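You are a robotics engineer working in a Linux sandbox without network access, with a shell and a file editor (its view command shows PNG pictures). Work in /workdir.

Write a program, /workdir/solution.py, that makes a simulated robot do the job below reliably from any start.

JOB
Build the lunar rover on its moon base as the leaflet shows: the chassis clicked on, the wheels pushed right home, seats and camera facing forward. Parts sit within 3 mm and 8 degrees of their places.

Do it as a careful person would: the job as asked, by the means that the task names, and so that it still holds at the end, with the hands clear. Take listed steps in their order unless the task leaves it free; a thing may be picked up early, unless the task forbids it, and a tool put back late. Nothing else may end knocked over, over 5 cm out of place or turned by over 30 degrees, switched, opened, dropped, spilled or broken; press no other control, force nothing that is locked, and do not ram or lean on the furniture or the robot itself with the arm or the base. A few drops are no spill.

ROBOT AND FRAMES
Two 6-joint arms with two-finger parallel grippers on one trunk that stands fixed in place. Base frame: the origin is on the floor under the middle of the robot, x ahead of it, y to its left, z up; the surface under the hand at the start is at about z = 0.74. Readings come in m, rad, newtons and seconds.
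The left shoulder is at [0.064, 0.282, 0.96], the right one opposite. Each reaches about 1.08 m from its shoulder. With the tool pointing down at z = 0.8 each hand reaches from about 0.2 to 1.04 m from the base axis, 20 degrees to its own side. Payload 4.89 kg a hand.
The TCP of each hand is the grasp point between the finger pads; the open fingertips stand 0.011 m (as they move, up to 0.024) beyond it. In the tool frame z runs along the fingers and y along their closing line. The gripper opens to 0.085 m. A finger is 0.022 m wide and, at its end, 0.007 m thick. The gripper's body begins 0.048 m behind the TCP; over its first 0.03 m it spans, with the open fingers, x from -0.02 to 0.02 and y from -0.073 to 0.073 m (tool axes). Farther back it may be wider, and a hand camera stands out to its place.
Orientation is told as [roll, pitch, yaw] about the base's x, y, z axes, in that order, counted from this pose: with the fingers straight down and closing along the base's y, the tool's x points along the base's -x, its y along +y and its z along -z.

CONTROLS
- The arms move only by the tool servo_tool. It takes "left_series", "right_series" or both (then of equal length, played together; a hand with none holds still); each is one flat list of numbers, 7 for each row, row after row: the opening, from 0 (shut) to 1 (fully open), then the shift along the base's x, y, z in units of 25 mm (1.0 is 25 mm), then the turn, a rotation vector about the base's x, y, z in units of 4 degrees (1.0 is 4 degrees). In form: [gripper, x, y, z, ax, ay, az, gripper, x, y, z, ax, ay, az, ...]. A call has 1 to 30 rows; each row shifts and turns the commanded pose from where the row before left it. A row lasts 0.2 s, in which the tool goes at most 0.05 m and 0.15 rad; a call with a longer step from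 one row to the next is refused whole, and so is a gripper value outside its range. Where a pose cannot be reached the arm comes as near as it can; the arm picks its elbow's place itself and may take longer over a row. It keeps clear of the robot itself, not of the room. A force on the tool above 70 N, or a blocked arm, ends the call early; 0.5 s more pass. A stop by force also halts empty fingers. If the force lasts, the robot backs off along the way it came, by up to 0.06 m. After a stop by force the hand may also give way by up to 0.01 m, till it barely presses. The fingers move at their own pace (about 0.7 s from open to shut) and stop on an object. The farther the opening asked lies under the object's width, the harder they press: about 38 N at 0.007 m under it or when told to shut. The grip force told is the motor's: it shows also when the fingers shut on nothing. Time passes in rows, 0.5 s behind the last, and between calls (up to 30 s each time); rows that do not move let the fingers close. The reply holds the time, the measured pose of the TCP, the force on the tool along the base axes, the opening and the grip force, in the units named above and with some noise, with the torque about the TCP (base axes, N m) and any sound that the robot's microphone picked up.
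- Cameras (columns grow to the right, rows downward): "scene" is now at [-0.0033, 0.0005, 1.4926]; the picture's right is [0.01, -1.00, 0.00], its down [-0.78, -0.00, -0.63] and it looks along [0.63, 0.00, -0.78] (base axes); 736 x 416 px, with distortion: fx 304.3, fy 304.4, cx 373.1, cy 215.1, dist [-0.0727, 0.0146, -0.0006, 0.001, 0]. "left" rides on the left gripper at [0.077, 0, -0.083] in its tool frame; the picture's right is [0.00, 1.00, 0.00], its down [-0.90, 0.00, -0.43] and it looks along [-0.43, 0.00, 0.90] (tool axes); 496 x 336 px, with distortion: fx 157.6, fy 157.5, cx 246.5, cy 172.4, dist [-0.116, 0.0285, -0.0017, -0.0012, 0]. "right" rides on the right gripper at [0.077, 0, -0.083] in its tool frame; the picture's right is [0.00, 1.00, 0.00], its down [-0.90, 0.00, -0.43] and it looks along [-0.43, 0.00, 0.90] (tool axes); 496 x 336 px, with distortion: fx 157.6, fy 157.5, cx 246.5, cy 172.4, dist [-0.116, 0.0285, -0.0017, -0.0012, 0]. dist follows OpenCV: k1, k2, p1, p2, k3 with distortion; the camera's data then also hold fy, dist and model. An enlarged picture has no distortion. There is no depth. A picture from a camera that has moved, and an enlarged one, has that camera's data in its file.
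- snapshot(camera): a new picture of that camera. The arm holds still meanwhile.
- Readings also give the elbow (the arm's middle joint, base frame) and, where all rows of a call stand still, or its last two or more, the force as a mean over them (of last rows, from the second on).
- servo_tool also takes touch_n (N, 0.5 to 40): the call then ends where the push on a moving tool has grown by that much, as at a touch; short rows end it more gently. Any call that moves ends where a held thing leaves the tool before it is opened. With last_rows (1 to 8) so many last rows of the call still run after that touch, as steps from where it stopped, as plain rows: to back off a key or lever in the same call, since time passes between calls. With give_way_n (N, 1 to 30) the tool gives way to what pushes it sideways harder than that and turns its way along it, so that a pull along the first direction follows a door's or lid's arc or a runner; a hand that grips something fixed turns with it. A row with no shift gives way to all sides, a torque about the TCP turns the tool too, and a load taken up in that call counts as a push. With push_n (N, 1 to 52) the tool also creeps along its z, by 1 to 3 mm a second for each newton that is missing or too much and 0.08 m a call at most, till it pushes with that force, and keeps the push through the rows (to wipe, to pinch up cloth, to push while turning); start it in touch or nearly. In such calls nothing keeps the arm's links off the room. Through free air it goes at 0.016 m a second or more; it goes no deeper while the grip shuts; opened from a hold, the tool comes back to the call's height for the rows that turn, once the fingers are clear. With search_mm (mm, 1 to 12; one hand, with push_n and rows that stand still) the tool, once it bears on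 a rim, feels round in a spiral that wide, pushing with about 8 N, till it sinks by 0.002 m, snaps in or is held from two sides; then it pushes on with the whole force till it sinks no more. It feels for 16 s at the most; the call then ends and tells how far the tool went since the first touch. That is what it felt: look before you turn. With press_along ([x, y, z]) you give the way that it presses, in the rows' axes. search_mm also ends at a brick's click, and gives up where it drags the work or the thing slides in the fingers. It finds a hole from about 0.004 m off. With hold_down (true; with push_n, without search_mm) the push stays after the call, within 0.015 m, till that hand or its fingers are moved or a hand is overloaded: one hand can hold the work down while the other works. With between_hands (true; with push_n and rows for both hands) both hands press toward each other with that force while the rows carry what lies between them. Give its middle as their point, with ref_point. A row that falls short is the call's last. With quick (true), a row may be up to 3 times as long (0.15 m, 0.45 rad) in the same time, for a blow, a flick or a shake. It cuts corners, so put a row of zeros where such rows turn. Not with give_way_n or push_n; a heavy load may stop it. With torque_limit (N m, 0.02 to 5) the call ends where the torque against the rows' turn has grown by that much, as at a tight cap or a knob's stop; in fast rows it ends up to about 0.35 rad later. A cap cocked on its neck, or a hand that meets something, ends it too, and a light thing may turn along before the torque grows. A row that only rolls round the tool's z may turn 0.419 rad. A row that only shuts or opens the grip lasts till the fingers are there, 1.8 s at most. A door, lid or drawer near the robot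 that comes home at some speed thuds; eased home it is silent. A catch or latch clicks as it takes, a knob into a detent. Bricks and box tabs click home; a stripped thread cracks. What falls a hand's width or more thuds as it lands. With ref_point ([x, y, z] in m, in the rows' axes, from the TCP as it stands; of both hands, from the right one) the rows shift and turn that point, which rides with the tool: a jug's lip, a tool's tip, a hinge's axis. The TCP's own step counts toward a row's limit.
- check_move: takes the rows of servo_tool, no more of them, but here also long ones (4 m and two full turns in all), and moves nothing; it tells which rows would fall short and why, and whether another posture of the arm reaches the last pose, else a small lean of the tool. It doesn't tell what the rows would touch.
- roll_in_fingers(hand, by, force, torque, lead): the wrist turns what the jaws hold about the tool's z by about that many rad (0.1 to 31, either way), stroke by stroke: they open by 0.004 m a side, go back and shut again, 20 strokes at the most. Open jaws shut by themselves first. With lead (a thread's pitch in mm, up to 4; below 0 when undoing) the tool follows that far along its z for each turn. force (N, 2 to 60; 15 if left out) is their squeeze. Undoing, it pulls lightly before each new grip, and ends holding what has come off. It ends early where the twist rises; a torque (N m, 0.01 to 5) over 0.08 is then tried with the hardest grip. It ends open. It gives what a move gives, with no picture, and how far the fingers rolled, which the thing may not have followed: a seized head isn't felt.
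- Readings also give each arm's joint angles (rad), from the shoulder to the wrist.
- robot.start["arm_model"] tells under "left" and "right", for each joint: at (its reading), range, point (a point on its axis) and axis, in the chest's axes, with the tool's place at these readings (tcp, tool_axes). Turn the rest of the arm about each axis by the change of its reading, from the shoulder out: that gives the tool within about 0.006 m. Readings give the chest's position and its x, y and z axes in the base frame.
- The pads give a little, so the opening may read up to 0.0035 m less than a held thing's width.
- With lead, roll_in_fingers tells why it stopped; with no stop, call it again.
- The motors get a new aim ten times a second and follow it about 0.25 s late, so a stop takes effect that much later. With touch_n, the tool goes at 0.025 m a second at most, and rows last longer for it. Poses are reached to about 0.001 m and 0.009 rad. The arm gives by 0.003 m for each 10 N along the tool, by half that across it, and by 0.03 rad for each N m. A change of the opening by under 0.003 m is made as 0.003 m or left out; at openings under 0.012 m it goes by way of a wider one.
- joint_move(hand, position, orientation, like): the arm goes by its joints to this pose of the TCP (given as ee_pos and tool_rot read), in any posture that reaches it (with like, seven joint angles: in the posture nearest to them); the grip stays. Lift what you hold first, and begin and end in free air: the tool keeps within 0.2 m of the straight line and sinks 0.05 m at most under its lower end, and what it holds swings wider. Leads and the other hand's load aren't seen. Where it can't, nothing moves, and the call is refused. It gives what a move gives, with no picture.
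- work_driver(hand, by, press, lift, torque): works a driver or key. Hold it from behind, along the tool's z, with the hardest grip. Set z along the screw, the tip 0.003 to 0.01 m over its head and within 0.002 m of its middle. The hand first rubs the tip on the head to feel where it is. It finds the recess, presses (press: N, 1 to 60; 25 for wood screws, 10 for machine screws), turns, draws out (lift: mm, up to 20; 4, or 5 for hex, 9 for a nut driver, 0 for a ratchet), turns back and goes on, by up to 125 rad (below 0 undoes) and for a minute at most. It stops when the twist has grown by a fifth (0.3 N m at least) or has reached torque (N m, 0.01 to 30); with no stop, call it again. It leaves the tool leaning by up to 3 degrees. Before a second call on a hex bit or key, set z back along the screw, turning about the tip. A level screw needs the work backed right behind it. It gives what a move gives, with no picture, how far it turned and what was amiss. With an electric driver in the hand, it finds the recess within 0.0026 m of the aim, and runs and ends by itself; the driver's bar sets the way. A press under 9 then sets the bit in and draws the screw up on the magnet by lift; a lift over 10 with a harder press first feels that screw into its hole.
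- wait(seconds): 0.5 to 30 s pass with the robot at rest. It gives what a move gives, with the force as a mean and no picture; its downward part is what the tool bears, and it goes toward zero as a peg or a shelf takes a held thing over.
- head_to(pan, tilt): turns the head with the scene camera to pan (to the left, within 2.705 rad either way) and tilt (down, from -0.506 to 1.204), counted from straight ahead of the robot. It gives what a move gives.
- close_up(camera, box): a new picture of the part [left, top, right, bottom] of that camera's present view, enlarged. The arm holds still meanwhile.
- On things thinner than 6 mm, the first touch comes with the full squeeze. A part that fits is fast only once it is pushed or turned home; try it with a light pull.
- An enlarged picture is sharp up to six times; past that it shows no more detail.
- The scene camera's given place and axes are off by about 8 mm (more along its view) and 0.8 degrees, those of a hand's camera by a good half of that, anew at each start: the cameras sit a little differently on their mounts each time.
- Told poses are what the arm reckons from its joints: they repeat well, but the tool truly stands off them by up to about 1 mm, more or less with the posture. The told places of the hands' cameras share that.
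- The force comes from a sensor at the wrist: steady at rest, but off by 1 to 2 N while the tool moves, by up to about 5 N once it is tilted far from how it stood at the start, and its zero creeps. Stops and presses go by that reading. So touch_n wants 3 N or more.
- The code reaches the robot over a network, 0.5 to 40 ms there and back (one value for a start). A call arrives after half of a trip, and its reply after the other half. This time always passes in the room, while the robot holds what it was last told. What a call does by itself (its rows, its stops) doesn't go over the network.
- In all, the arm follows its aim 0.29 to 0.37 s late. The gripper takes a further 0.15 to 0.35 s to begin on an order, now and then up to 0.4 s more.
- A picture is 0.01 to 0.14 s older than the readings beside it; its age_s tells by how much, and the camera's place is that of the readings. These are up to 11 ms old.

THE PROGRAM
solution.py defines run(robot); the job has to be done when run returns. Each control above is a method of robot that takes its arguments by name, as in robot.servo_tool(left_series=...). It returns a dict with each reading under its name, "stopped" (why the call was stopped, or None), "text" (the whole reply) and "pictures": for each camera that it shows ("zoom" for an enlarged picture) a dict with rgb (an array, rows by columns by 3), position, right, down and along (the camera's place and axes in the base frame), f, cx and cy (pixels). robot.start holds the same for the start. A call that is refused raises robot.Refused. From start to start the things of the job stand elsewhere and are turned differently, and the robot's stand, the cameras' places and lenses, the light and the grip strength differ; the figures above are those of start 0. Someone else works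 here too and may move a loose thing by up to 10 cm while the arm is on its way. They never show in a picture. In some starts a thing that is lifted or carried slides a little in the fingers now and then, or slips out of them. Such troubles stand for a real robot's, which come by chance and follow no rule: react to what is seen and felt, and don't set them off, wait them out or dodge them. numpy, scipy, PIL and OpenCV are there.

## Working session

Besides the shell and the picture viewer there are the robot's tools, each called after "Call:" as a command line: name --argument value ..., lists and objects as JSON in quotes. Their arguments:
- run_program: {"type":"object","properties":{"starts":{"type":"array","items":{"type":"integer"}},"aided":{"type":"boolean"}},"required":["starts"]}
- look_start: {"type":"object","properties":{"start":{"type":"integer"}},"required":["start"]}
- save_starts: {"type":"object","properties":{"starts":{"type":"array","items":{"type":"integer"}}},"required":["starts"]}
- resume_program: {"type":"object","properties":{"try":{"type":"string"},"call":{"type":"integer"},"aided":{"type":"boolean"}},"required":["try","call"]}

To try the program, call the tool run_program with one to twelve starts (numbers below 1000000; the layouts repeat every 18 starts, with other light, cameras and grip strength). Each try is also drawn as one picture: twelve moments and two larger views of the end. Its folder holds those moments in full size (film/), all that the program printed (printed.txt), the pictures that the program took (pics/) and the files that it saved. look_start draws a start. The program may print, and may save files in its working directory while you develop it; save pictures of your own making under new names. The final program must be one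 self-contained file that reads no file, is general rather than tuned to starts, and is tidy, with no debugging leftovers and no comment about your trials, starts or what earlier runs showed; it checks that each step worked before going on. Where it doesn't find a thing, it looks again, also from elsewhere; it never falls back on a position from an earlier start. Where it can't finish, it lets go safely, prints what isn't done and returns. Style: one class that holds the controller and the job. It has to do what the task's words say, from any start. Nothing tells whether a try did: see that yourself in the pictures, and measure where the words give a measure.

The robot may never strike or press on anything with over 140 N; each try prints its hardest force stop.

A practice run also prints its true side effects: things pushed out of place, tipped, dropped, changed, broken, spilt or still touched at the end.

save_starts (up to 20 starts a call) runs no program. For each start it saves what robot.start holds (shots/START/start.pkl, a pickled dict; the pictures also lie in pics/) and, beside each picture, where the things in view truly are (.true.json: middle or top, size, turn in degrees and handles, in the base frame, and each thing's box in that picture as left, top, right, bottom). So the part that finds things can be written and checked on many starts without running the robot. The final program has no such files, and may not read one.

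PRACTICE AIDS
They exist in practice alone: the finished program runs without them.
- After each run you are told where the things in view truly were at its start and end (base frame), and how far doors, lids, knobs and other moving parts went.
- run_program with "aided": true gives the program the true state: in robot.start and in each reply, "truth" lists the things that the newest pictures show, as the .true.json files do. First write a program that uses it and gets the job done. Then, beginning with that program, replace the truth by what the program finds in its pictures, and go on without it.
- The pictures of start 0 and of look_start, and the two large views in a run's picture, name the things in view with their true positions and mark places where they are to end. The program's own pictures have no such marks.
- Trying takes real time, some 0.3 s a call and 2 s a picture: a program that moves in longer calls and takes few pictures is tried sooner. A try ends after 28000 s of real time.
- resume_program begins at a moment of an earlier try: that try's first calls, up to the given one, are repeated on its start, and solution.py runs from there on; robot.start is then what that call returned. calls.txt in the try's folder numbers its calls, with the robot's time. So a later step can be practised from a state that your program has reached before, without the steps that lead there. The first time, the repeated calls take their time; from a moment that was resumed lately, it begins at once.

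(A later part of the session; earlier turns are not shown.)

```bash
cd /workdir/dev; cat job.py | sed -n 341,640p
```

```text
        yield
        for _ in range(3):
            self.survey([kind])
            yield
        for part in self.loose():
            if not part.views:
                self.examine(part)
        self.mistaken[kind].clear()
        self.survey([kind])
        yield
        last = [part.last for part in self.missing(kind) if part.last is not None]
        tiles = carry(self.mat.at, flat_grid(0.5, 0.2, 0.25))
        for point, bearing in [*itertools.product([*last, centre(self.base)], (-80, 80)), *zip(tiles, [0] * 8)]:
            view = self.look(self.hand_near(point), np.r_[point[:2], TABLE], bearing, 70, 0.3, 0.14)
            self.spot(view, [kind], self.table)
            yield
        for pan in (-0.5, 0.5, -0.6, 0.6):
            self.spot(self.scene(pan), [kind], self.table)
            yield

    def find(self, step):
        """The loose part, examined, that is to go on in this step."""
        for _ in self.searches(step):
            home = (self.base.at @ step.home)[:3, 3]
            for part in sorted(self.loose(), key=lambda part: np.linalg.norm(centre(part) - home)):
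                if part.kind == step.kind and (part.views or self.examine(part)):
                    return part
        raise self.Setback(f"the {step.kind} can't be found")

    def sight_rover(self, views, point):
        """Corrects the rover's place by these views."""
        model = assembly([self.base, *self.built()], point)
        changes = np.concatenate([fit(model, np.eye(4), views, MM * np.array(grains), LEVEL)
                                  for grains in ([0.5], [1, 0.5], [2.5, 1, 0.5])])
        scores = support(model, changes, views, 0.5 * MM)
        if scores.max() < 0.45:
            raise self.Setback("the rover isn't where it was")
        moved = np.linalg.norm(carry(changes, point[None])[:, 0] - point, axis=1)
        self.move_rover(changes[np.argmax(scores - 12 * moved)])

    def sight_load(self, hand):
        """Finds how the part sits in the fingers now, and where the rover stands from it."""
        model = hand.load.model
        point = carry(self.tool(hand) @ hand.held, model.middle[None])[0] - 0.008 * EZ
        near, wide = (self.snap(hand, point, half_size) for half_size in (max(0.04, 2 * model.size), 0.115))
        at = in_fingers(model, near.tool @ hand.held, *self.screen([near], self.built()))
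        if at is None:
            raise self.Setback(f"the {hand.load.kind} sits wrongly in the fingers")
        hand.held = inv(near.tool) @ at
        self.sight_rover(self.screen([near, wide], [Record(kind=hand.load.kind, model=model, at=at)]), point)

    def in_place(self, part, step, views):
        """Whether the views show a part at a step's home."""
        self.screen(views, self.things(but=part))
        return seated(part, self.base.at @ step.home, self.way_on(step), views)

    def review(self):
        """Looks the rover over, and counts as loose again what isn't in its place."""
        point = carry(self.base.at, 0.06 * EZ[None])[0]
        hand = self.hand_near(point)
        views = [self.look(hand, point, bearing, dip, 0.25, 0.12) for bearing, dip in ((-70, 55), (0, 85), (70, 55))]
        self.sight_rover(self.screen(views, []), point)
        for step in STEPS[:0:-1]:
            for part in self.built():
                if part.step is step and not any(p.step.on == step.name for p in self.built()):
                    part.step = step if self.in_place(part, step, views) else None

    # ------------------------------------------------------------ handling

    def take(self, part, way):
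        """Grips a part gently, as planned, and lifts it."""
        hand, model = self.hands[way.side], part.model
        part.tried.append(way.held)
        self.grip(hand, way.width + PICK_SPARE)
        self.travel(hand, way.pick @ shift(0, 0, -0.05))
        views, part.views = self.screen([*part.views, self.closely(hand, part)], self.things(but=part)), []
        at = settle(self.room(but=part), part.kind, fit(model, part.at, views, [MM, 0.5 * MM])[0])
        at, score = realign(model, at, views[-1], 0.2)
        if apart(part.kind, at, part.at)[0] > 4 * MM or score < 0.35:
            raise self.Setback(f"the {part.kind} isn't where it was")
        pick, part.at = at @ inv(part.at) @ way.pick, at
        if not (self.reach(hand, pick @ shift(0, 0, -0.045), 4 * MM) and self.reach(hand, pick, 3 * MM)):
            raise self.Setback(f"the fingers met something on the way to the {part.kind}")
        self.move(hand, pick)
        self.grip(hand, way.width - SQUEEZE)
        if not self.holds(hand) or self.now[hand.name + "_width"] > way.width + 2 * MM:
            raise self.Setback(f"the fingers didn't close on the {part.kind}")
        view, = self.screen([self.closely(hand, part)], self.things(but=part))
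        part.at = view.tool @ shift((inv(view.tool) @ pick)[:3, 3] * [1, 0, 1]) @ way.held
        at, score = realign(model, part.at, view, 0.2)
        hand.load, hand.held = part, inv(view.tool) @ (at if score > 0.4 else part.at)
        self.lift(hand)

    def lift(self, hand):
        """Lifts the held part a little, off its peg or axle if it is on one; lets go of it if it is caught."""
        part = hand.load
        for step in STEPS:
            distance, turned = apart(part.kind, self.tool(hand) @ hand.held, self.base.at @ step.home)
            if step.kind == part.kind and distance < step.depth + 4 * MM and turned < 20:
                self.draw_off(hand, step)
        if self.feel(hand, shift(0, 0, 0.015) @ hand.aim, 5 * MM, 10):
            self.back_off(hand)
            raise self.Setback(f"the {part.kind} is caught")

    def draw_off(self, hand, step):
        """Draws the held part back till it is clear of its peg or axle; lets go of it if it sticks."""
        for _ in range(5):
            left = step.depth + 4 * MM - self.short(hand, step)
            clear = shift(-left * self.way_on(step)) @ hand.aim
            if left < MM or not self.feel(hand, clear, 2 * MM, 7, give_way_n=2):
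                return
        self.back_off(hand)
        raise self.Setback(f"the {step.name} sticks")

    def put_down(self, hand, goal=None):
        """Lowers the held part onto the mat, to the goal pose or else just as it is held, and lets go."""
        if goal is None:
            at = self.tool(hand) @ hand.held
            goal = resting(hand.load.model, at[None, :3, :3], free_spot(self.room(), hand.load.model, at))[0]
        tool = goal @ inv(hand.held)
        self.travel(hand, shift(0, 0, 0.025) @ tool)
        self.feel(hand, shift(0, 0, -0.01) @ tool, 2 * MM, 4)
        self.back_off(hand)

    def nudge(self, part, way):
        """Slides a part gently along the ground with shut fingertips."""
        hand = self.hands[way.side]
        self.grip(hand, 0.0)
        self.travel(hand, way.tool @ shift(0, 0, -0.05))
        part.at, part.views = shift(0.6 * way.slide) @ part.at, []
        if way.on_top and self.feel(hand, shift(0, 0, -6 * MM) @ way.tool, 1.5 * MM, 3):
            slide = route(hand.side, [hand.aim, shift(way.slide) @ hand.aim], 3 * MM)
            self.play(hand, np.r_[[hand.aim] * 3, slide], push_n=2.5, press_along=[0, 0, -1])
        elif not way.on_top and self.reach(hand, way.tool, 3 * MM):
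            self.feel(hand, shift(way.slide) @ way.tool, 3 * MM)
        self.back_off(hand)

    def push_on(self, hand, step, home):
        """Brings the held part to its peg or axle and pushes it home (a pose in the base's frame)."""
        def aim(short, aside=(0, 0)):
            way = self.way_on(step)
            tool = shift(-short * way) @ self.base.at @ home @ inv(hand.held)
            first = unit(np.cross(way, tool[:3, 1]))
            return shift(MM * (aside[0] * first + aside[1] * np.cross(way, first))) @ tool

        self.travel(hand, shift(0, 0, 0.04) @ aim(step.depth + 4 * MM))
        self.sight_load(hand)
        self.move(hand, shift(0, 0, 0.035) @ aim(step.depth + 4 * MM))
        if not self.reach(hand, aim(step.depth + 4 * MM), 4 * MM):
            raise self.Setback(f"the {step.name} met something on its way to the rover")
        for aside in PROBES:
            self.sight_load(hand)
            self.move(hand, aim(step.depth + 2.5 * MM, aside))
            if self.push(hand, step):
                return
            self.draw_off(hand, step)
        raise self.Setback(f"the {step.name} doesn't go home")

    def offset(self, hand, step):
        """The way from the held part to its home."""
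        return (self.base.at @ step.home - self.tool(hand) @ hand.held)[:3, 3]

    def short(self, hand, step):
        """How far the held part still has to go along its peg or axle."""
        return self.offset(hand, step) @ self.way_on(step)

    def push(self, hand, step):
        """Pushes the held part on, yielding sideways, till it goes no farther; tells whether it is home."""
        way = self.way_on(step)
        if not self.feel(hand, shift((self.short(hand, step) + 5 * MM) * way) @ hand.aim, 1.2 * MM, 4.5):
            return False
        for _ in range(6):
            before = self.short(hand, step)
            self.play(hand, [hand.aim] * 12, push_n=6.5, press_along=way.tolist(), give_way_n=1)
            if np.linalg.norm(np.cross(self.offset(hand, step), way)) > 6 * MM:
                return False
            if not -step.slack < self.short(hand, step) < before - 0.4 * MM:
                break
        return abs(self.short(hand, step)) < step.slack

    def click(self, hand):
        """Presses the chassis down with shut fingers till it clicks onto the base."""
        top, spots_x = (0.052, (-0.008, 0.03)) if len(self.built()) <= 5 else (0.082, (-0.026,))
        self.grip(hand, 0.0)
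        for x, newtons in itertools.product(spots_x, (30, 45)):
            tools = self.base.at @ pose(postures([EZ], 180) @ DOWN, (x, 0, top + fingertip(0)))
            tool = tools[np.abs(roll(hand.side, tools)).argmin()]
            self.travel(hand, shift(0, 0, 0.02) @ tool)
            if self.feel(hand, shift(0, 0, -0.035) @ tool, 3 * MM):
                self.play(hand, [hand.aim] * 8, push_n=newtons)
                self.clicked |= newtons > 40 and abs((self.tool(hand) - tool)[2, 3]) < 2.5 * MM
            self.move(hand, shift(0, 0, 0.045) @ tool)
            if self.clicked:
                return
        raise self.Setback("the chassis doesn't click")

    # ------------------------------------------------------------ the job

    def make_handy(self, part, room, must):
        """Lays a part down afresh or, if it must, slides it into the open; tells whether it did."""
        if part.moves > 7:
            return False
        if ways := layings(room, part):
            self.take(part, ways[0])
            self.put_down(self.hands[ways[0].side], ways[0].goal)
        elif must and part.merit > 0.58 and (ways := nudges(room, part)):
            self.nudge(part, ways[0])
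        else:
            return False
        part.tried.clear()
        part.moves += 1
        return True

    def build(self, step):
        """Puts a step's part on the rover, or first moves it so that it can be taken in a way that fits there."""
        part, home = self.find(step), self.base.at @ step.home
        if apart(part.kind, part.at, home)[0] < 6 * MM and self.in_place(part, step, part.views):
            part.at, part.views, part.step = home, [], step
            return
        if len(part.tried) > 4:
            part.tried.clear()
            self.disown(part)
            return
        for other in self.loose():
            gap = np.linalg.norm(centre(other) - centre(part)) - 1.6 * (other.model.size + part.model.size)
            if not other.views and gap < 0.03 and not self.examine(other):
                self.survey()
                return
        room = self.room(but=part)
        run_up = -(step.depth + 5 * MM) * self.way_on(step)
        ways = transfers(room, part, equals(part.kind, home), run_up)
        if (not ways or ways[0].cost > 6 and not part.moves) and self.make_handy(part, room, not ways):
            return
        if not ways:
            self.disown(part)
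            raise self.Setback(f"the {part.kind} can't be gripped where it lies")
        hand = self.hands[ways[0].side]
        goal = inv(self.base.at) @ ways[0].goal
        self.take(part, ways[0])
        self.push_on(hand, step, goal)
        self.back_off(hand)
        part.at, part.step = self.base.at @ step.home, step
        try:
            views = self.screen([self.closely(hand, part), self.snap(hand, centre(part), 0.13)], [])
            self.sight_rover(views, centre(part))
            if not self.in_place(part, step, views[:1]):
                raise self.Setback(f"the {step.name} isn't in its place")
        except self.Setback:
            part.step = None
            raise
        part.tried.clear()

    def let_go(self):
        """Puts down what is held, and draws the hands back from what they are near."""
        for hand in self.hands.values():
            if hand.load:
                self.lift(hand)
                self.put_down(hand)
            elif self.base and clearance(self.room(), gripper(hand.opening), hand.aim[None])[0] < 0.012:
                self.back_off(hand)

    def work(self):
        """Goes through the leaflet's steps, and after a setback looks everything over before it goes on."""
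        self.let_go()
        self.survey()
        if self.built() and all(part.at is not None for part in self.parts):
            self.review()
        while True:
            if self.built() and not self.clicked:
                self.click(self.hand_near(centre(self.base)))
            if not self.open_steps():
                break
            self.build(self.open_steps()[0])
        self.review()
        if self.open_steps():
            raise self.Setback(f"the {self.open_steps()[0].name} has left its place")

    def run(self):
        """Works till the rover is built or one step has failed too often; then clears the hands and reports."""
        troubles, setbacks = (self.Setback, self.robot.Refused, ValueError), collections.Counter()
        while self.TRIES not in setbacks.values():
            try:
                self.work()
                break
            except troubles as trouble:
                print("Setback:", trouble)
                setbacks[len(self.built())] += 1
        for _ in range(3):
            with contextlib.suppress(*troubles):
                self.let_go()
                for hand in self.hands.values():
                    self.park(hand)
                break
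        undone = [step.name for step in self.open_steps()] + ["the chassis' click"] * (not self.clicked)
        print("Not done: " + ", ".join(undone) if undone else "The rover is built.")


def run(robot):
    RoverBuilder(robot).run()
```

```bash
cd /workdir/dev; cat see.py plan.py
```

```text
from plan import *

# ---------------------------------------------------------------- finding the kit's things

def centre(thing):
    return carry(thing.at, thing.model.middle[None])[0]


def beside(point, others, distance):
    return any(np.linalg.norm((other - point)[:2]) < distance for other in others)


def within(region, point):
    return cv2.pointPolygonTest(cv2.convexHull(np.float32(region[:, :2])), tuple(point[:2]), False) > 0


def apart(kind, poses, other):
    """How far (m) and by how many degrees the poses of a part differ from another, its symmetry apart."""
    tipped, turned = (angle(poses[..., :3, k], other[:3, k]) for k in (2, 0))
    if kind == "wheel":
        tipped = np.minimum(tipped, 180 - tipped)
    turned = {1: turned, 2: np.minimum(turned, 180 - turned)}.get(len(SAME[kind]), 0)
    return np.linalg.norm(poses[..., :3, 3] - other[:3, 3], axis=-1), np.maximum(tipped, turned)


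def distinct(kind, poses, scores, count):
    """The best poses and their scores, without those that nearly repeat a better one."""
    kept = []
    for k in np.argsort(-scores):
        way, turned = apart(kind, poses[kept], poses[k])
        if len(kept) < count and ((way > 2 * MM) | (turned > 10)).all():
            kept.append(k)
    return poses[kept], scores[kept]


def unrest(room, model, poses):
    """A penalty for poses that are sunk into the ground or, off the base, float over it."""
    points = carry(poses, model.rough.points)
    sunk = (ground(room, points, -3 * MM) - points[..., 2]).max(1)
    afloat = (points[..., 2] - ground(room, points, 3 * MM)).min(1) * ~over(room.slabs[-1], points).any(1)
    return 0.03 * np.clip(np.maximum(sunk, afloat) / MM - 1.5, 0, 4)


def clashes(sighting, things):
    """Whether a good deal of what was sighted would lie within these things."""
    points = carry(sighting.at, sighting.model.rough.points)
    return sum(inside(t.model.hulls, carry(inv(t.at), points), MM).mean() for t in things) > 0.35


def locate(room, kind, views, point, radius, floors, guesses=()):
    """A part's best pose near the point: at, its merit, and its lead over the best that is turned otherwise."""
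    model, lone = MODELS[kind], len(views) == 1
    ways = np.diag([1, 1, 0.3, 0.7, 0.7, 1]) if lone else ANYHOW
    poses = np.concatenate([search(model, TURNS[kind], view, point, radius, floor, 24 if lone else 40 // len(floors))
                            for view in views for floor in floors] + [np.reshape(guesses, (-1, 4, 4))])
    poses = fit(model.rough, poses, views, [model.grain] if lone else [1.6 * model.grain, model.grain], ways)
    poses, _ = distinct(kind, poses, merit(model, poses, views, 0.7 * model.grain), 5 if lone else 10)
    poses = fit(model, poses, views, [0.7 * model.grain, 0.5 * MM][:len(views)], ways)
    scores = merit(model, poses, views, 0.5 * MM) - unrest(room, model, poses) * (0.3 if lone else 1)
    poses, scores = distinct(kind, poses, scores + 0.03 * (poses[:, 2, 2] > 0.9) * lone, 10)
    rivals = scores[apart(kind, poses, poses[0])[1] > 30]
    return Record(kind=kind, model=model, at=poses[0], merit=scores[0], lead=scores[0] - rivals.max(initial=0))


def find_flat(kind, turns, view, points, radius, floor, ways=LEVEL):
    """The best pose of the mat, the base or the leaflet near one of the points, and its merit."""
    model = MODELS[kind]
    poses = np.concatenate([search(model, turns, view, point, radius, floor, 4) for point in points])
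    poses = fit(model, poses, [view], [model.grain, model.grain / 3], ways)
    scores = merit(model, poses, [view], model.grain / 3)
    return poses[scores.argmax()], scores.max()


def settle(room, kind, at):
    """A loose part's pose, put right by what follows from its resting on the ground, where it nearly does."""
    model, up = MODELS[kind], at[2, :3]
    exact = unit(up * (np.abs(up) > 0.05))
    if np.abs(exact).max() > 0.999 or kind == "wheel":
        at = at @ shift(model.middle) @ pose(turn(np.cross(exact, up))) @ shift(-model.middle)
    points = carry(at, model.points)
    least, most = ((ground(room, points, margin) - points[:, 2]).max() for margin in (-3 * MM, 3 * MM))
    rise = np.clip(0, least, most)
    return shift(0, 0, rise * (abs(rise) < 2.5 * MM)) @ at


def sideways(model, at, view, upward=1.0):
    """The two shifts that move a thing across the view's line of sight; upward weighs their part along z."""
    sight = unit(carry(at, model.middle[None])[0] - view.camera[:3, 3])
    right = unit(np.cross(view.camera[:3, 1], sight))
    return np.pad(unit(np.array([right, np.cross(sight, right)]) * [1, 1, upward]), ((0, 0), (0, 3)))


def realign(model, at, view, upward=1.0):
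    """The pose shifted a little, to where one view shows the thing, and its support there."""
    poses = np.concatenate([fit(model, at, [view], grains, sideways(model, at, view, upward))
                            for grains in ([0.4 * MM], [0.8 * MM, 0.4 * MM])])
    scores = support(model, poses, [view], 0.4 * MM)
    return poses[scores.argmax()], scores.max()


def in_fingers(model, at, view):
    """A held part's pose from a view, given the pose that it should have; None if the view doesn't show it.

    One view tells distance poorly, so the plainest account wins: it sits as before, it has slid down, or else.
    """
    across = view.tool[:3, 1]
    down = unit(across * across[2] - EZ)
    pads, grains = (view.tool @ shift(0, 0, 0.012))[:3, 3], [0.8 * MM, 0.4 * MM]
    lower = [shift(drop * MM * down) for drop in (0, 3, 6, 10, 14)]
    tipped = [shift(pads) @ pose(turn(tilt * across)) @ shift(-pads) for tilt in (0, -0.2, 0.2, -0.45, 0.45)]
    poses = np.concatenate([
        [realign(model, at, view)[0]],
        fit(model, lower @ at, [view], grains, np.pad([across, down], ((0, 0), (0, 3)))),
        fit(model, [low @ tip @ at for low in lower[::2] for tip in tipped], [view], grains)])
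    scores = support(model, poses, [view], 0.4 * MM)
    middles = carry(np.r_[poses, [at]], model.middle[None])[:, 0]
    moves, sight = middles[:-1] - middles[-1], unit(middles[-1] - view.camera[:3, 3])
    moved, turned = np.linalg.norm(moves, axis=1), np.degrees(np.linalg.norm(differences(at, poses)[1], axis=1))
    doubts = 0.2 + 40 * np.maximum(np.abs(moves @ sight) - 1.5 * MM, 0) + 0.015 * np.maximum(turned - 7, 0)
    doubts[:1 + len(lower)] = [0.2 * (moved[0] > 0.8 * MM)] + [0.04] * len(lower)
    doubts += 3 * moved
    best = np.argmax(scores - doubts)
    return poses[best] if scores[best] > 0.28 else None


def seated(part, home, way, views):
    """Whether the views show a part at its home, and not short of it along its way on, nor turned round."""
    starts = shift(-np.outer([0, 2.5, 5, 7.5], way) * MM) @ home
    slid = fit(part.model, starts, views, [0.8 * MM], [np.r_[way, 0, 0, 0]])
    poses = np.r_[[home], slid, [home @ pose(turn(np.pi * EZ))]]
    off, turned = apart(part.kind, poses, home)
    there = (off < 2 * MM) & (turned < 90)
    scores = support(part.model, poses, views, 0.8 * MM)
    return scores[there].max() > max(0.35, scores[~there].max(initial=0) - 0.04)


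def shows(view, point):
    return (np.abs(project(view, point)[0] / view.rgb.shape[1::-1] - 0.5) < 0.48).all(-1)


def assembly(things, focus):
    """One model of the things as they stand, in the robot's frame."""
    whole = {key: np.concatenate([getattr(t.model, key) @ t.at[:3, :3].T for t in things])
             for key in ("tangent", "face_a", "face_b")}
    whole |= {key: np.concatenate([getattr(t.model, key) for t in things]) for key in ("rounding", "limb")}
    hulls, owner = [], []
    for t in things:
        owner += list(np.where(t.model.owner < 0, -1, t.model.owner + len(hulls)))
        hulls += [(n @ t.at[:3, :3].T, d + n @ t.at[:3, :3].T @ t.at[:3, 3]) for n, d in t.model.hulls]
    return Record(**whole, point=np.concatenate([carry(t.at, t.model.point) for t in things]), hulls=hulls,
                  owner=np.array(owner), middle=focus, size=0.05, round=False)


def zoom_box(lens, direction, half_angle):
    """The box of a camera's plain picture round a direction (camera's frame), this high to either side."""
    size = np.array(lens["rgb"].shape[1::-1])
    x = direction[:2] / direction[2]
    middle = (lens["cx"], lens["cy"]) + lens["f"] * x * (1 + lens["dist"][0] * (x @ x) + lens["dist"][1] * (x @ x) ** 2)
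    half = size / size[1] * np.clip(lens["f"] * half_angle, size[1] / 12, size[1] / 2.2)
    middle = np.clip(middle, half, size - half)
    return [round(c) for c in (*(middle - half), *(middle + half))]
from models import *

# ---------------------------------------------------------------- the hand and the arm

OPEN = 0.085
DOWN = np.diag([-1.0, 1.0, -1.0])
PICK_SPARE, RELEASE_SPARE, SQUEEZE = 8 * MM, 4 * MM, 3 * MM


def fingertip(width):
    """How far beyond the TCP the fingers end at this opening."""
    return np.sqrt(0.0567 ** 2 - (width / 2 - 0.0055) ** 2) - 0.032


def fingers(width, spare=0.0):
    """Boxes (tool frame) round the fingers as they open from width by spare, and round their way back."""
    tip, inner, outer = fingertip(width) / MM, width / 2 / MM, (width + spare) / 2 / MM
    return [box(half, (side * inner, side * (outer + thick)), (-140, tip - back))
            for side in SIDES for half, thick, back in ((11, 7.5, 0), (11, 14, 7), (17, 34, 36))
            ] + [box(20, 58 + 0.36 * outer, (-140, -45))]


def gripper(width, spare=0.0):
    return fingers(width, spare) + [box((-52, 99), 16, (-140, -76)), box(40, 40, (-200, -88))]


def wrist(side, points, alongs):
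    """For tools at these points and along these ways: the wrist's joints, and where the tool's x points at no roll."""
    shoulder, centre = np.array([0.06, 0.42 * side, 0.96]), points - 0.242 * alongs
    x, y, _ = np.moveaxis(centre - shoulder, -1, 0)
    bearing = np.arctan2(y, x) + side * np.arcsin(0.127 / np.maximum(np.hypot(x, y), 0.13))
    left = np.stack([-np.sin(bearing), np.cos(bearing), 0 * bearing], -1)
    back = unit(np.cross(left, alongs))
    joints = np.stack([centre, centre + 0.1 * back, centre + 0.1 * back + 0.127 * side * left], -2)
    return Record(joints=joints, back=back, stretch=np.linalg.norm(joints[..., 2, :] - shoulder, axis=-1))


def roll(side, tools):
    """The angle of the wrist's last joint for these poses of the tool."""
    back = wrist(side, tools[..., :3, 3], tools[..., :3, 2]).back
    return np.arctan2(-np.sum(back * tools[..., :3, 1], -1), np.sum(back * tools[..., :3, 0], -1))


def route(side, stations, stride=0.035, swing=0.11):
    """The tool's poses, one to a row, through these stations, so that the wrist never has to roll past its end."""
    poses = []
    for start, end in zip(stations, stations[1:]):
        rolls = roll(side, np.array([start, end]))
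        for count in itertools.count(1):
            t = np.linspace(0, 1, count + 1)[:, None]
            points, z = (1 - t) * start[:3, 3] + t * end[:3, 3], unit((1 - t) * start[:3, 2] + t * end[:3, 2])
            back, rolled = wrist(side, points, z).back, (1 - t) * rolls[0] + t * rolls[1]
            x = np.cos(rolled) * back + np.sin(rolled) * np.cross(z, back)
            leg = pose(np.stack([x, np.cross(z, x), z], -1), points)
            shifts, turns = differences(leg[:-1], leg[1:])
            if np.linalg.norm(shifts[0]) <= stride and np.linalg.norm(turns, axis=1).max() <= swing:
                break
        poses += list(leg[1:])
    return np.array(poses)


def differences(start, end):
    """The shifts and rotation vectors that lead from the start poses to the end poses."""
    turns = end[..., :3, :3] @ np.swapaxes(start[..., :3, :3], -1, -2)
    return end[..., :3, 3] - start[..., :3, 3], Rotation.from_matrix(turns).as_rotvec()


def rows(poses, opening):
    """The rows of servo_tool that lead from the first pose through the others."""
    shifts, turns = differences(poses[:-1], poses[1:])
    openings = np.full(len(shifts), np.clip(opening / OPEN, 0, 1))
    return np.c_[openings, shifts / 0.025, np.degrees(turns) / 4].ravel().tolist()


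# ---------------------------------------------------------------- clearances and grasps

def over(slab, points, margin=0.0):
    """Which points lie over the mat or the base."""
    local = (points - slab.at[:3, 3]) @ slab.at[:3, :2]
    return (np.abs(local) < slab.model.solids[0].span[:2, 1] + margin).all(-1)


def ground(room, points, margin=0.0):
    """The height of the table, the mat or the base under these points."""
    height = np.full(np.shape(points)[:-1], TABLE)
    for slab in room.slabs:
        height = np.where(over(slab, points, margin), slab.at[2, 3] + slab.model.solids[0].span[2, 1], height)
    return height


def from_walls(room, points):
    return WALLS - np.abs(points[..., 1] - room.slabs[0].at[1, 3])


def gaps(solids, tools, points):
    """For each pose of the tool, how far its boxes stay from the points."""
    local = np.ascontiguousarray(np.swapaxes(carry(inv(tools), points), 1, 2), np.float32)
    least = np.full(len(tools), 0.1)
    for solid in solids:
        centre, half = np.float32([solid.span.mean(1), np.diff(solid.span)[:, 0] / 2])[..., None]
        least = np.minimum(least, (np.abs(local - centre) - half).max(1).min(1, initial=0.1))
    return least


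def clearance(room, solids, tools):
    """For each pose of the tool, how far its boxes stay from the things, the ground and the walls."""
    tips = carry(tools, np.concatenate([corners(solid) for solid in solids]))
    least = np.minimum(tips[..., 2] - ground(room, tips, 3 * MM), from_walls(room, tips)).min(1)
    for chunk in np.array_split(np.flatnonzero(least > 0), len(tools) // 40 + 1):
        if len(chunk):
            low, high = tips[chunk].min((0, 1)) - 0.03, tips[chunk].max((0, 1)) + 0.03
            near = room.points[((room.points > low) & (room.points < high)).all(1)]
            least[chunk] = np.minimum(least[chunk], gaps(solids, tools[chunk], near))
    return least


def strain(room, side, tools):
    """How awkward each pose of the tool is for the arm: endless where it is out of reach or in the way."""
    arm = wrist(side, tools[..., :3, 3], tools[..., :3, 2])
    tilt, rolled = angle(tools[..., :3, 2], -EZ), np.abs(roll(side, tools))
    fine = (tilt < 63) & (rolled < 2.85) & (arm.stretch < 0.785) & (arm.stretch > 0.16)
    joints = arm.joints[fine]
    from_things = room.tree.query(joints, distance_upper_bound=0.1)[0]
    fine[fine] = np.min([from_things, joints[..., 2] - TABLE, from_walls(room, joints)], (0, -1), initial=1) > 0.08
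    cost = (tilt / 35) ** 2 + (tilt / 55) ** 6 + 0.05 * rolled ** 2 + (np.maximum(arm.stretch - 0.6, 0) / 0.15) ** 2
    return np.where(fine, cost, np.inf)


def crowding(gap):
    return np.where(gap > 0.4 * MM, 4 * np.maximum(1 - gap / (4.5 * MM), 0) ** 2, np.inf)


@functools.cache
def grasps(kind):
    """For each grip of a part: its width and axis, the tool's poses in the part's frame, and how poorly each holds."""
    found = []
    for axis, patch in GRIPS[kind]:
        closing, centre, width = np.eye(3)[axis], patch.span.mean(1), np.ptp(patch.span[axis])
        cells = np.array(list(itertools.product(*(centre[[k]] if k == axis else steps(*patch.span[k], MM)
                                                  for k in range(3)))))
        tools, depths = [], []
        for bearing, y, aside, depth in itertools.product(
                range(0, 360, 15), (closing, -closing), (-6, -3, 0, 3, 6), (-6, -4, -2, 0, 2, 4, 7, 10)):
            z = turn(np.radians(bearing) * closing) @ EZ
            x = np.cross(y, z)
            tools.append(pose(np.c_[x, y, z], centre + aside * MM * x + (depth * MM - fingertip(width)) * z))
            depths.append(depth - abs(aside) / 2)
        tools = np.array(tools)
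        x, _, z = np.moveaxis(carry(inv(tools), cells), -1, 0)
        covered = np.clip(np.minimum(11 * MM - np.abs(x), fingertip(width) - z) / (4 * MM), 0, 1).sum(1)
        hold = np.minimum(covered / min(covered.max(), 220), 1)
        cost = 5 * (1 - hold) ** 2 + 0.04 * (10 - np.array(depths)) + 0.5 * len(found)
        good = (hold > 0.25) & (gaps(fingers(width + 2 * MM), tools, MODELS[kind].points) > 0.5 * MM)
        found.append(Record(width=width, axis=axis, tools=tools[good], cost=cost[good]))
    return found


def equals(kind, at):
    """The poses that show a part just as this one does; for a round one, among them one with a level y."""
    level_way = np.cross(EZ, at[:3, 2])
    if len(SAME[kind]) > 2 and np.linalg.norm(level_way) > 0.05:
        y = unit(level_way)
        at = pose(np.c_[np.cross(y, at[:3, 2]), y, at[:3, 2]], at[:3, 3])
    return at @ SAME[kind]


def transfers(room, part, goals, run_up):
    """The ways to take a part and to bring it over the run-up to one of the goal poses, the best first.

    Grasps like those that were already tried on it count as worse.
    """
    found, kind, at = [], part.kind, part.at
    for grip in grasps(kind):
        ends = [poses[None] @ grip.tools[:, None] for poses in (equals(kind, at), goals)]
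        costs = [np.array([strain(room, side, tools) for side in SIDES]) for tools in ends]
        for k, spare, offsets in ((0, PICK_SPARE, [0 * EZ]), (1, RELEASE_SPARE, [0 * EZ, run_up / 2, run_up])):
            possible = np.isfinite(costs[k] + costs[1 - k].min(2, keepdims=True)).any(0)
            gap = np.min([clearance(room, gripper(grip.width, spare), shift(offset) @ ends[k][possible])
                          for offset in offsets], 0)
            costs[k][:, possible] += crowding(gap)
        total = grip.cost + costs[0].min(2) + costs[1].min(2) - 2 * at[1, 3] * np.array(SIDES)[:, None]
        for held in part.tried:
            total += 0.7 * (np.abs(np.abs(grip.tools[:, :3, :3]) - np.abs(held[:3, :3].T)).max((1, 2)) < 0.35)
        for hand, (row, g) in enumerate(zip(total, total.argmin(1))):
            if np.isfinite(row[g]):
                start, end = (cost[hand, g].argmin() for cost in costs)
                found.append(Record(cost=row[g], side=SIDES[hand], width=grip.width, axis=grip.axis, goal=goals[end],
                                    pick=ends[0][g, start], held=inv(grip.tools[g])))
    return sorted(found, key=lambda way: way.cost)


def surroundings(things):
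    """What a moving hand has to keep clear of; the mat comes first."""
    points = np.concatenate([carry(t.at, t.model.points) for t in things if t.kind != "mat"])
    return Record(slabs=[t for t in things if t.kind in ("mat", "base")], points=points, tree=KDTree(points))


def free_spot(room, model, at):
    """A roomy point of the mat for a part, not far from where it is."""
    mat = room.slabs[0]
    grid = carry(mat.at, flat_grid(0.36, 0.12, 0.02))
    body = (model.rough.points - model.middle) @ at[:2, :3].T
    space = KDTree(np.r_[room.points, mat.woodwork][:, :2]).query(grid[:, None, :2] + body)[0].min(1)
    return grid[np.argmax(np.minimum(space, 0.05) - 0.05 * np.linalg.norm(grid - at[:3, 3], axis=1))]


def resting(model, turns, spot):
    """The poses, turned in these ways, in which a thing stands on a point."""
    return pose(turns, spot - turns @ model.middle * [1, 1, 0] - np.outer((model.points @ turns[:, 2].T).min(0), EZ))


def layings(room, part):
    """The ways to put a part down in the open: upright, or so nearly that it rights itself, or else on a new side."""
    spot, present = free_spot(room, part.model, part.at), part.at[2, :3]
    sides = [EX + EZ, EX + EZ / 4] if part.kind == "dish" else [EY, -EY, -EX, EX]
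    ups = [EZ + 0.4 * unit(present * [1, 1, 0]), *(side for side in sides if angle(side, present) > 40)]
    for up in [EZ] + ups * int(angle(present, EZ) > 35):
        turns = postures([up], 15)
        turns = turns[np.abs(turns[:, 0, 2]) < 0.3]
        if ways := transfers(room, part, resting(part.model, turns, spot), 0.01 * EZ):
            return ways
    return []


def nudges(room, part):
    """The ways to slide a part toward the open, the best first: with shut fingertips behind it or on its top.

    Only on the smooth base does a part follow the fingertips on its top.
    """
    points, found = carry(part.at, part.model.points), []
    middle, low = points.mean(0), points[:, 2].min()
    top = points[points[:, 2] > points[:, 2].max() - MM].mean(0)
    hindrances = KDTree(room.points[room.points[:, 2] > low + 3 * MM, :2])
    for heading, on_top in itertools.product(postures([EZ], 15), {False, bool(over(room.slabs[-1], middle))}):
        way = heading[:, 0]
        spaces = [np.minimum(hindrances.query((points + far * way)[:, :2])[0], 0.03) for far in (0, 0.01, 0.02, 0.04)]
        if np.min(spaces) < min(spaces[0].min(), 0.01) - 1.5 * MM:
            continue
        behind = np.r_[(middle + (((points - middle) @ way).min() - 0.014) * way)[:2], low + 7 * MM]
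        turns = heading @ postures([EZ, *(EZ + 0.4 * AROUND), *(EZ + 0.8 * AROUND)], 90) @ DOWN
        tools = pose(turns, top if on_top else behind) @ shift(0, 0, -fingertip(0))
        gap = np.min([clearance(room, gripper(0), shift(far * way) @ tools) for far in (0, 0.025, 0.045)], 0)
        costs = np.array([strain(room, side, tools) for side in SIDES]) + crowding(gap) - 400 * np.mean(spaces)
        costs += 2 if on_top else crowding(gaps(gripper(0), tools, points))
        costs += 20 * np.linalg.norm(middle + 0.04 * way - room.slabs[0].at[:3, 3])
        hand, best = np.unravel_index(costs.argmin(), costs.shape)
        if np.isfinite(costs.min()):
            found.append(Record(cost=costs.min(), side=SIDES[hand], tool=tools[best], slide=0.045 * way, on_top=on_top))
    return sorted(found, key=lambda way: way.cost)


def passage(room, side, solids, start, goal):
    """The lowest way through free air from one pose of the tool to another."""
    best = None
    for rise, nearer in [(rise, 0) for rise in (0, 0.02, 0.045, 0.075, 0.11)] + [(0.05, 0.12), (0.15, 0.12), (0.25, 0)]:
        height = max(start[2, 3], goal[2, 3]) + rise
        first, last = (shift(0, 0, min(height - end[2, 3], 0.1 + rise)) @ end for end in (start, goal))
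        across = route(side, [first, last])
        middle = shift(-nearer, 0, 0) @ across[len(across) // 2]
        tools = np.r_[[first], route(side, [first, middle, last], stride=0.015)]
        arm = wrist(side, tools[:, :3, 3], tools[:, :3, 2])
        gap = min(clearance(room, solids, tools).min(), room.tree.query(arm.joints)[0].min() - 0.065,
                  0.81 - arm.stretch.max())
        if best is None or gap > best[0] + MM:
            best = gap, [first, middle, last, goal]
        if gap > 0.014:
            break
    return best[1]


def viewpoint(room, hand, point, bearing, dip, distance):
    """A pose of the tool from which its camera sees the point about along this bearing and dip (degrees)."""
    options = np.array(list(itertools.product(range(-60, 61, 15), (0, 10, 20, 30), (0, 0.03, 0.06, 0.1))))
    yaw, pitch = np.radians(bearing + options[:, 0]), np.radians(np.minimum(dip + options[:, 1], 88))
    sight = np.c_[np.cos(yaw) * np.cos(pitch), np.sin(yaw) * np.cos(pitch), -np.sin(pitch)]
    rots = turn(np.outer(yaw, EZ)) @ turn(np.outer(pitch - np.radians(76.5), EY)) @ DOWN
    tools = pose(rots, point - sight * (distance + options[:, 2:]) - rots @ hand.eye[:3, 3])
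    cost = np.abs(options) @ [1 / 15, 1 / 10, 1 / 0.03] + 0.2 * strain(room, hand.side, tools)
    cost[clearance(room, gripper(hand.opening), tools) < 0.02] = np.inf
    return tools[cost.argmin()] if np.isfinite(cost.min()) else None
```

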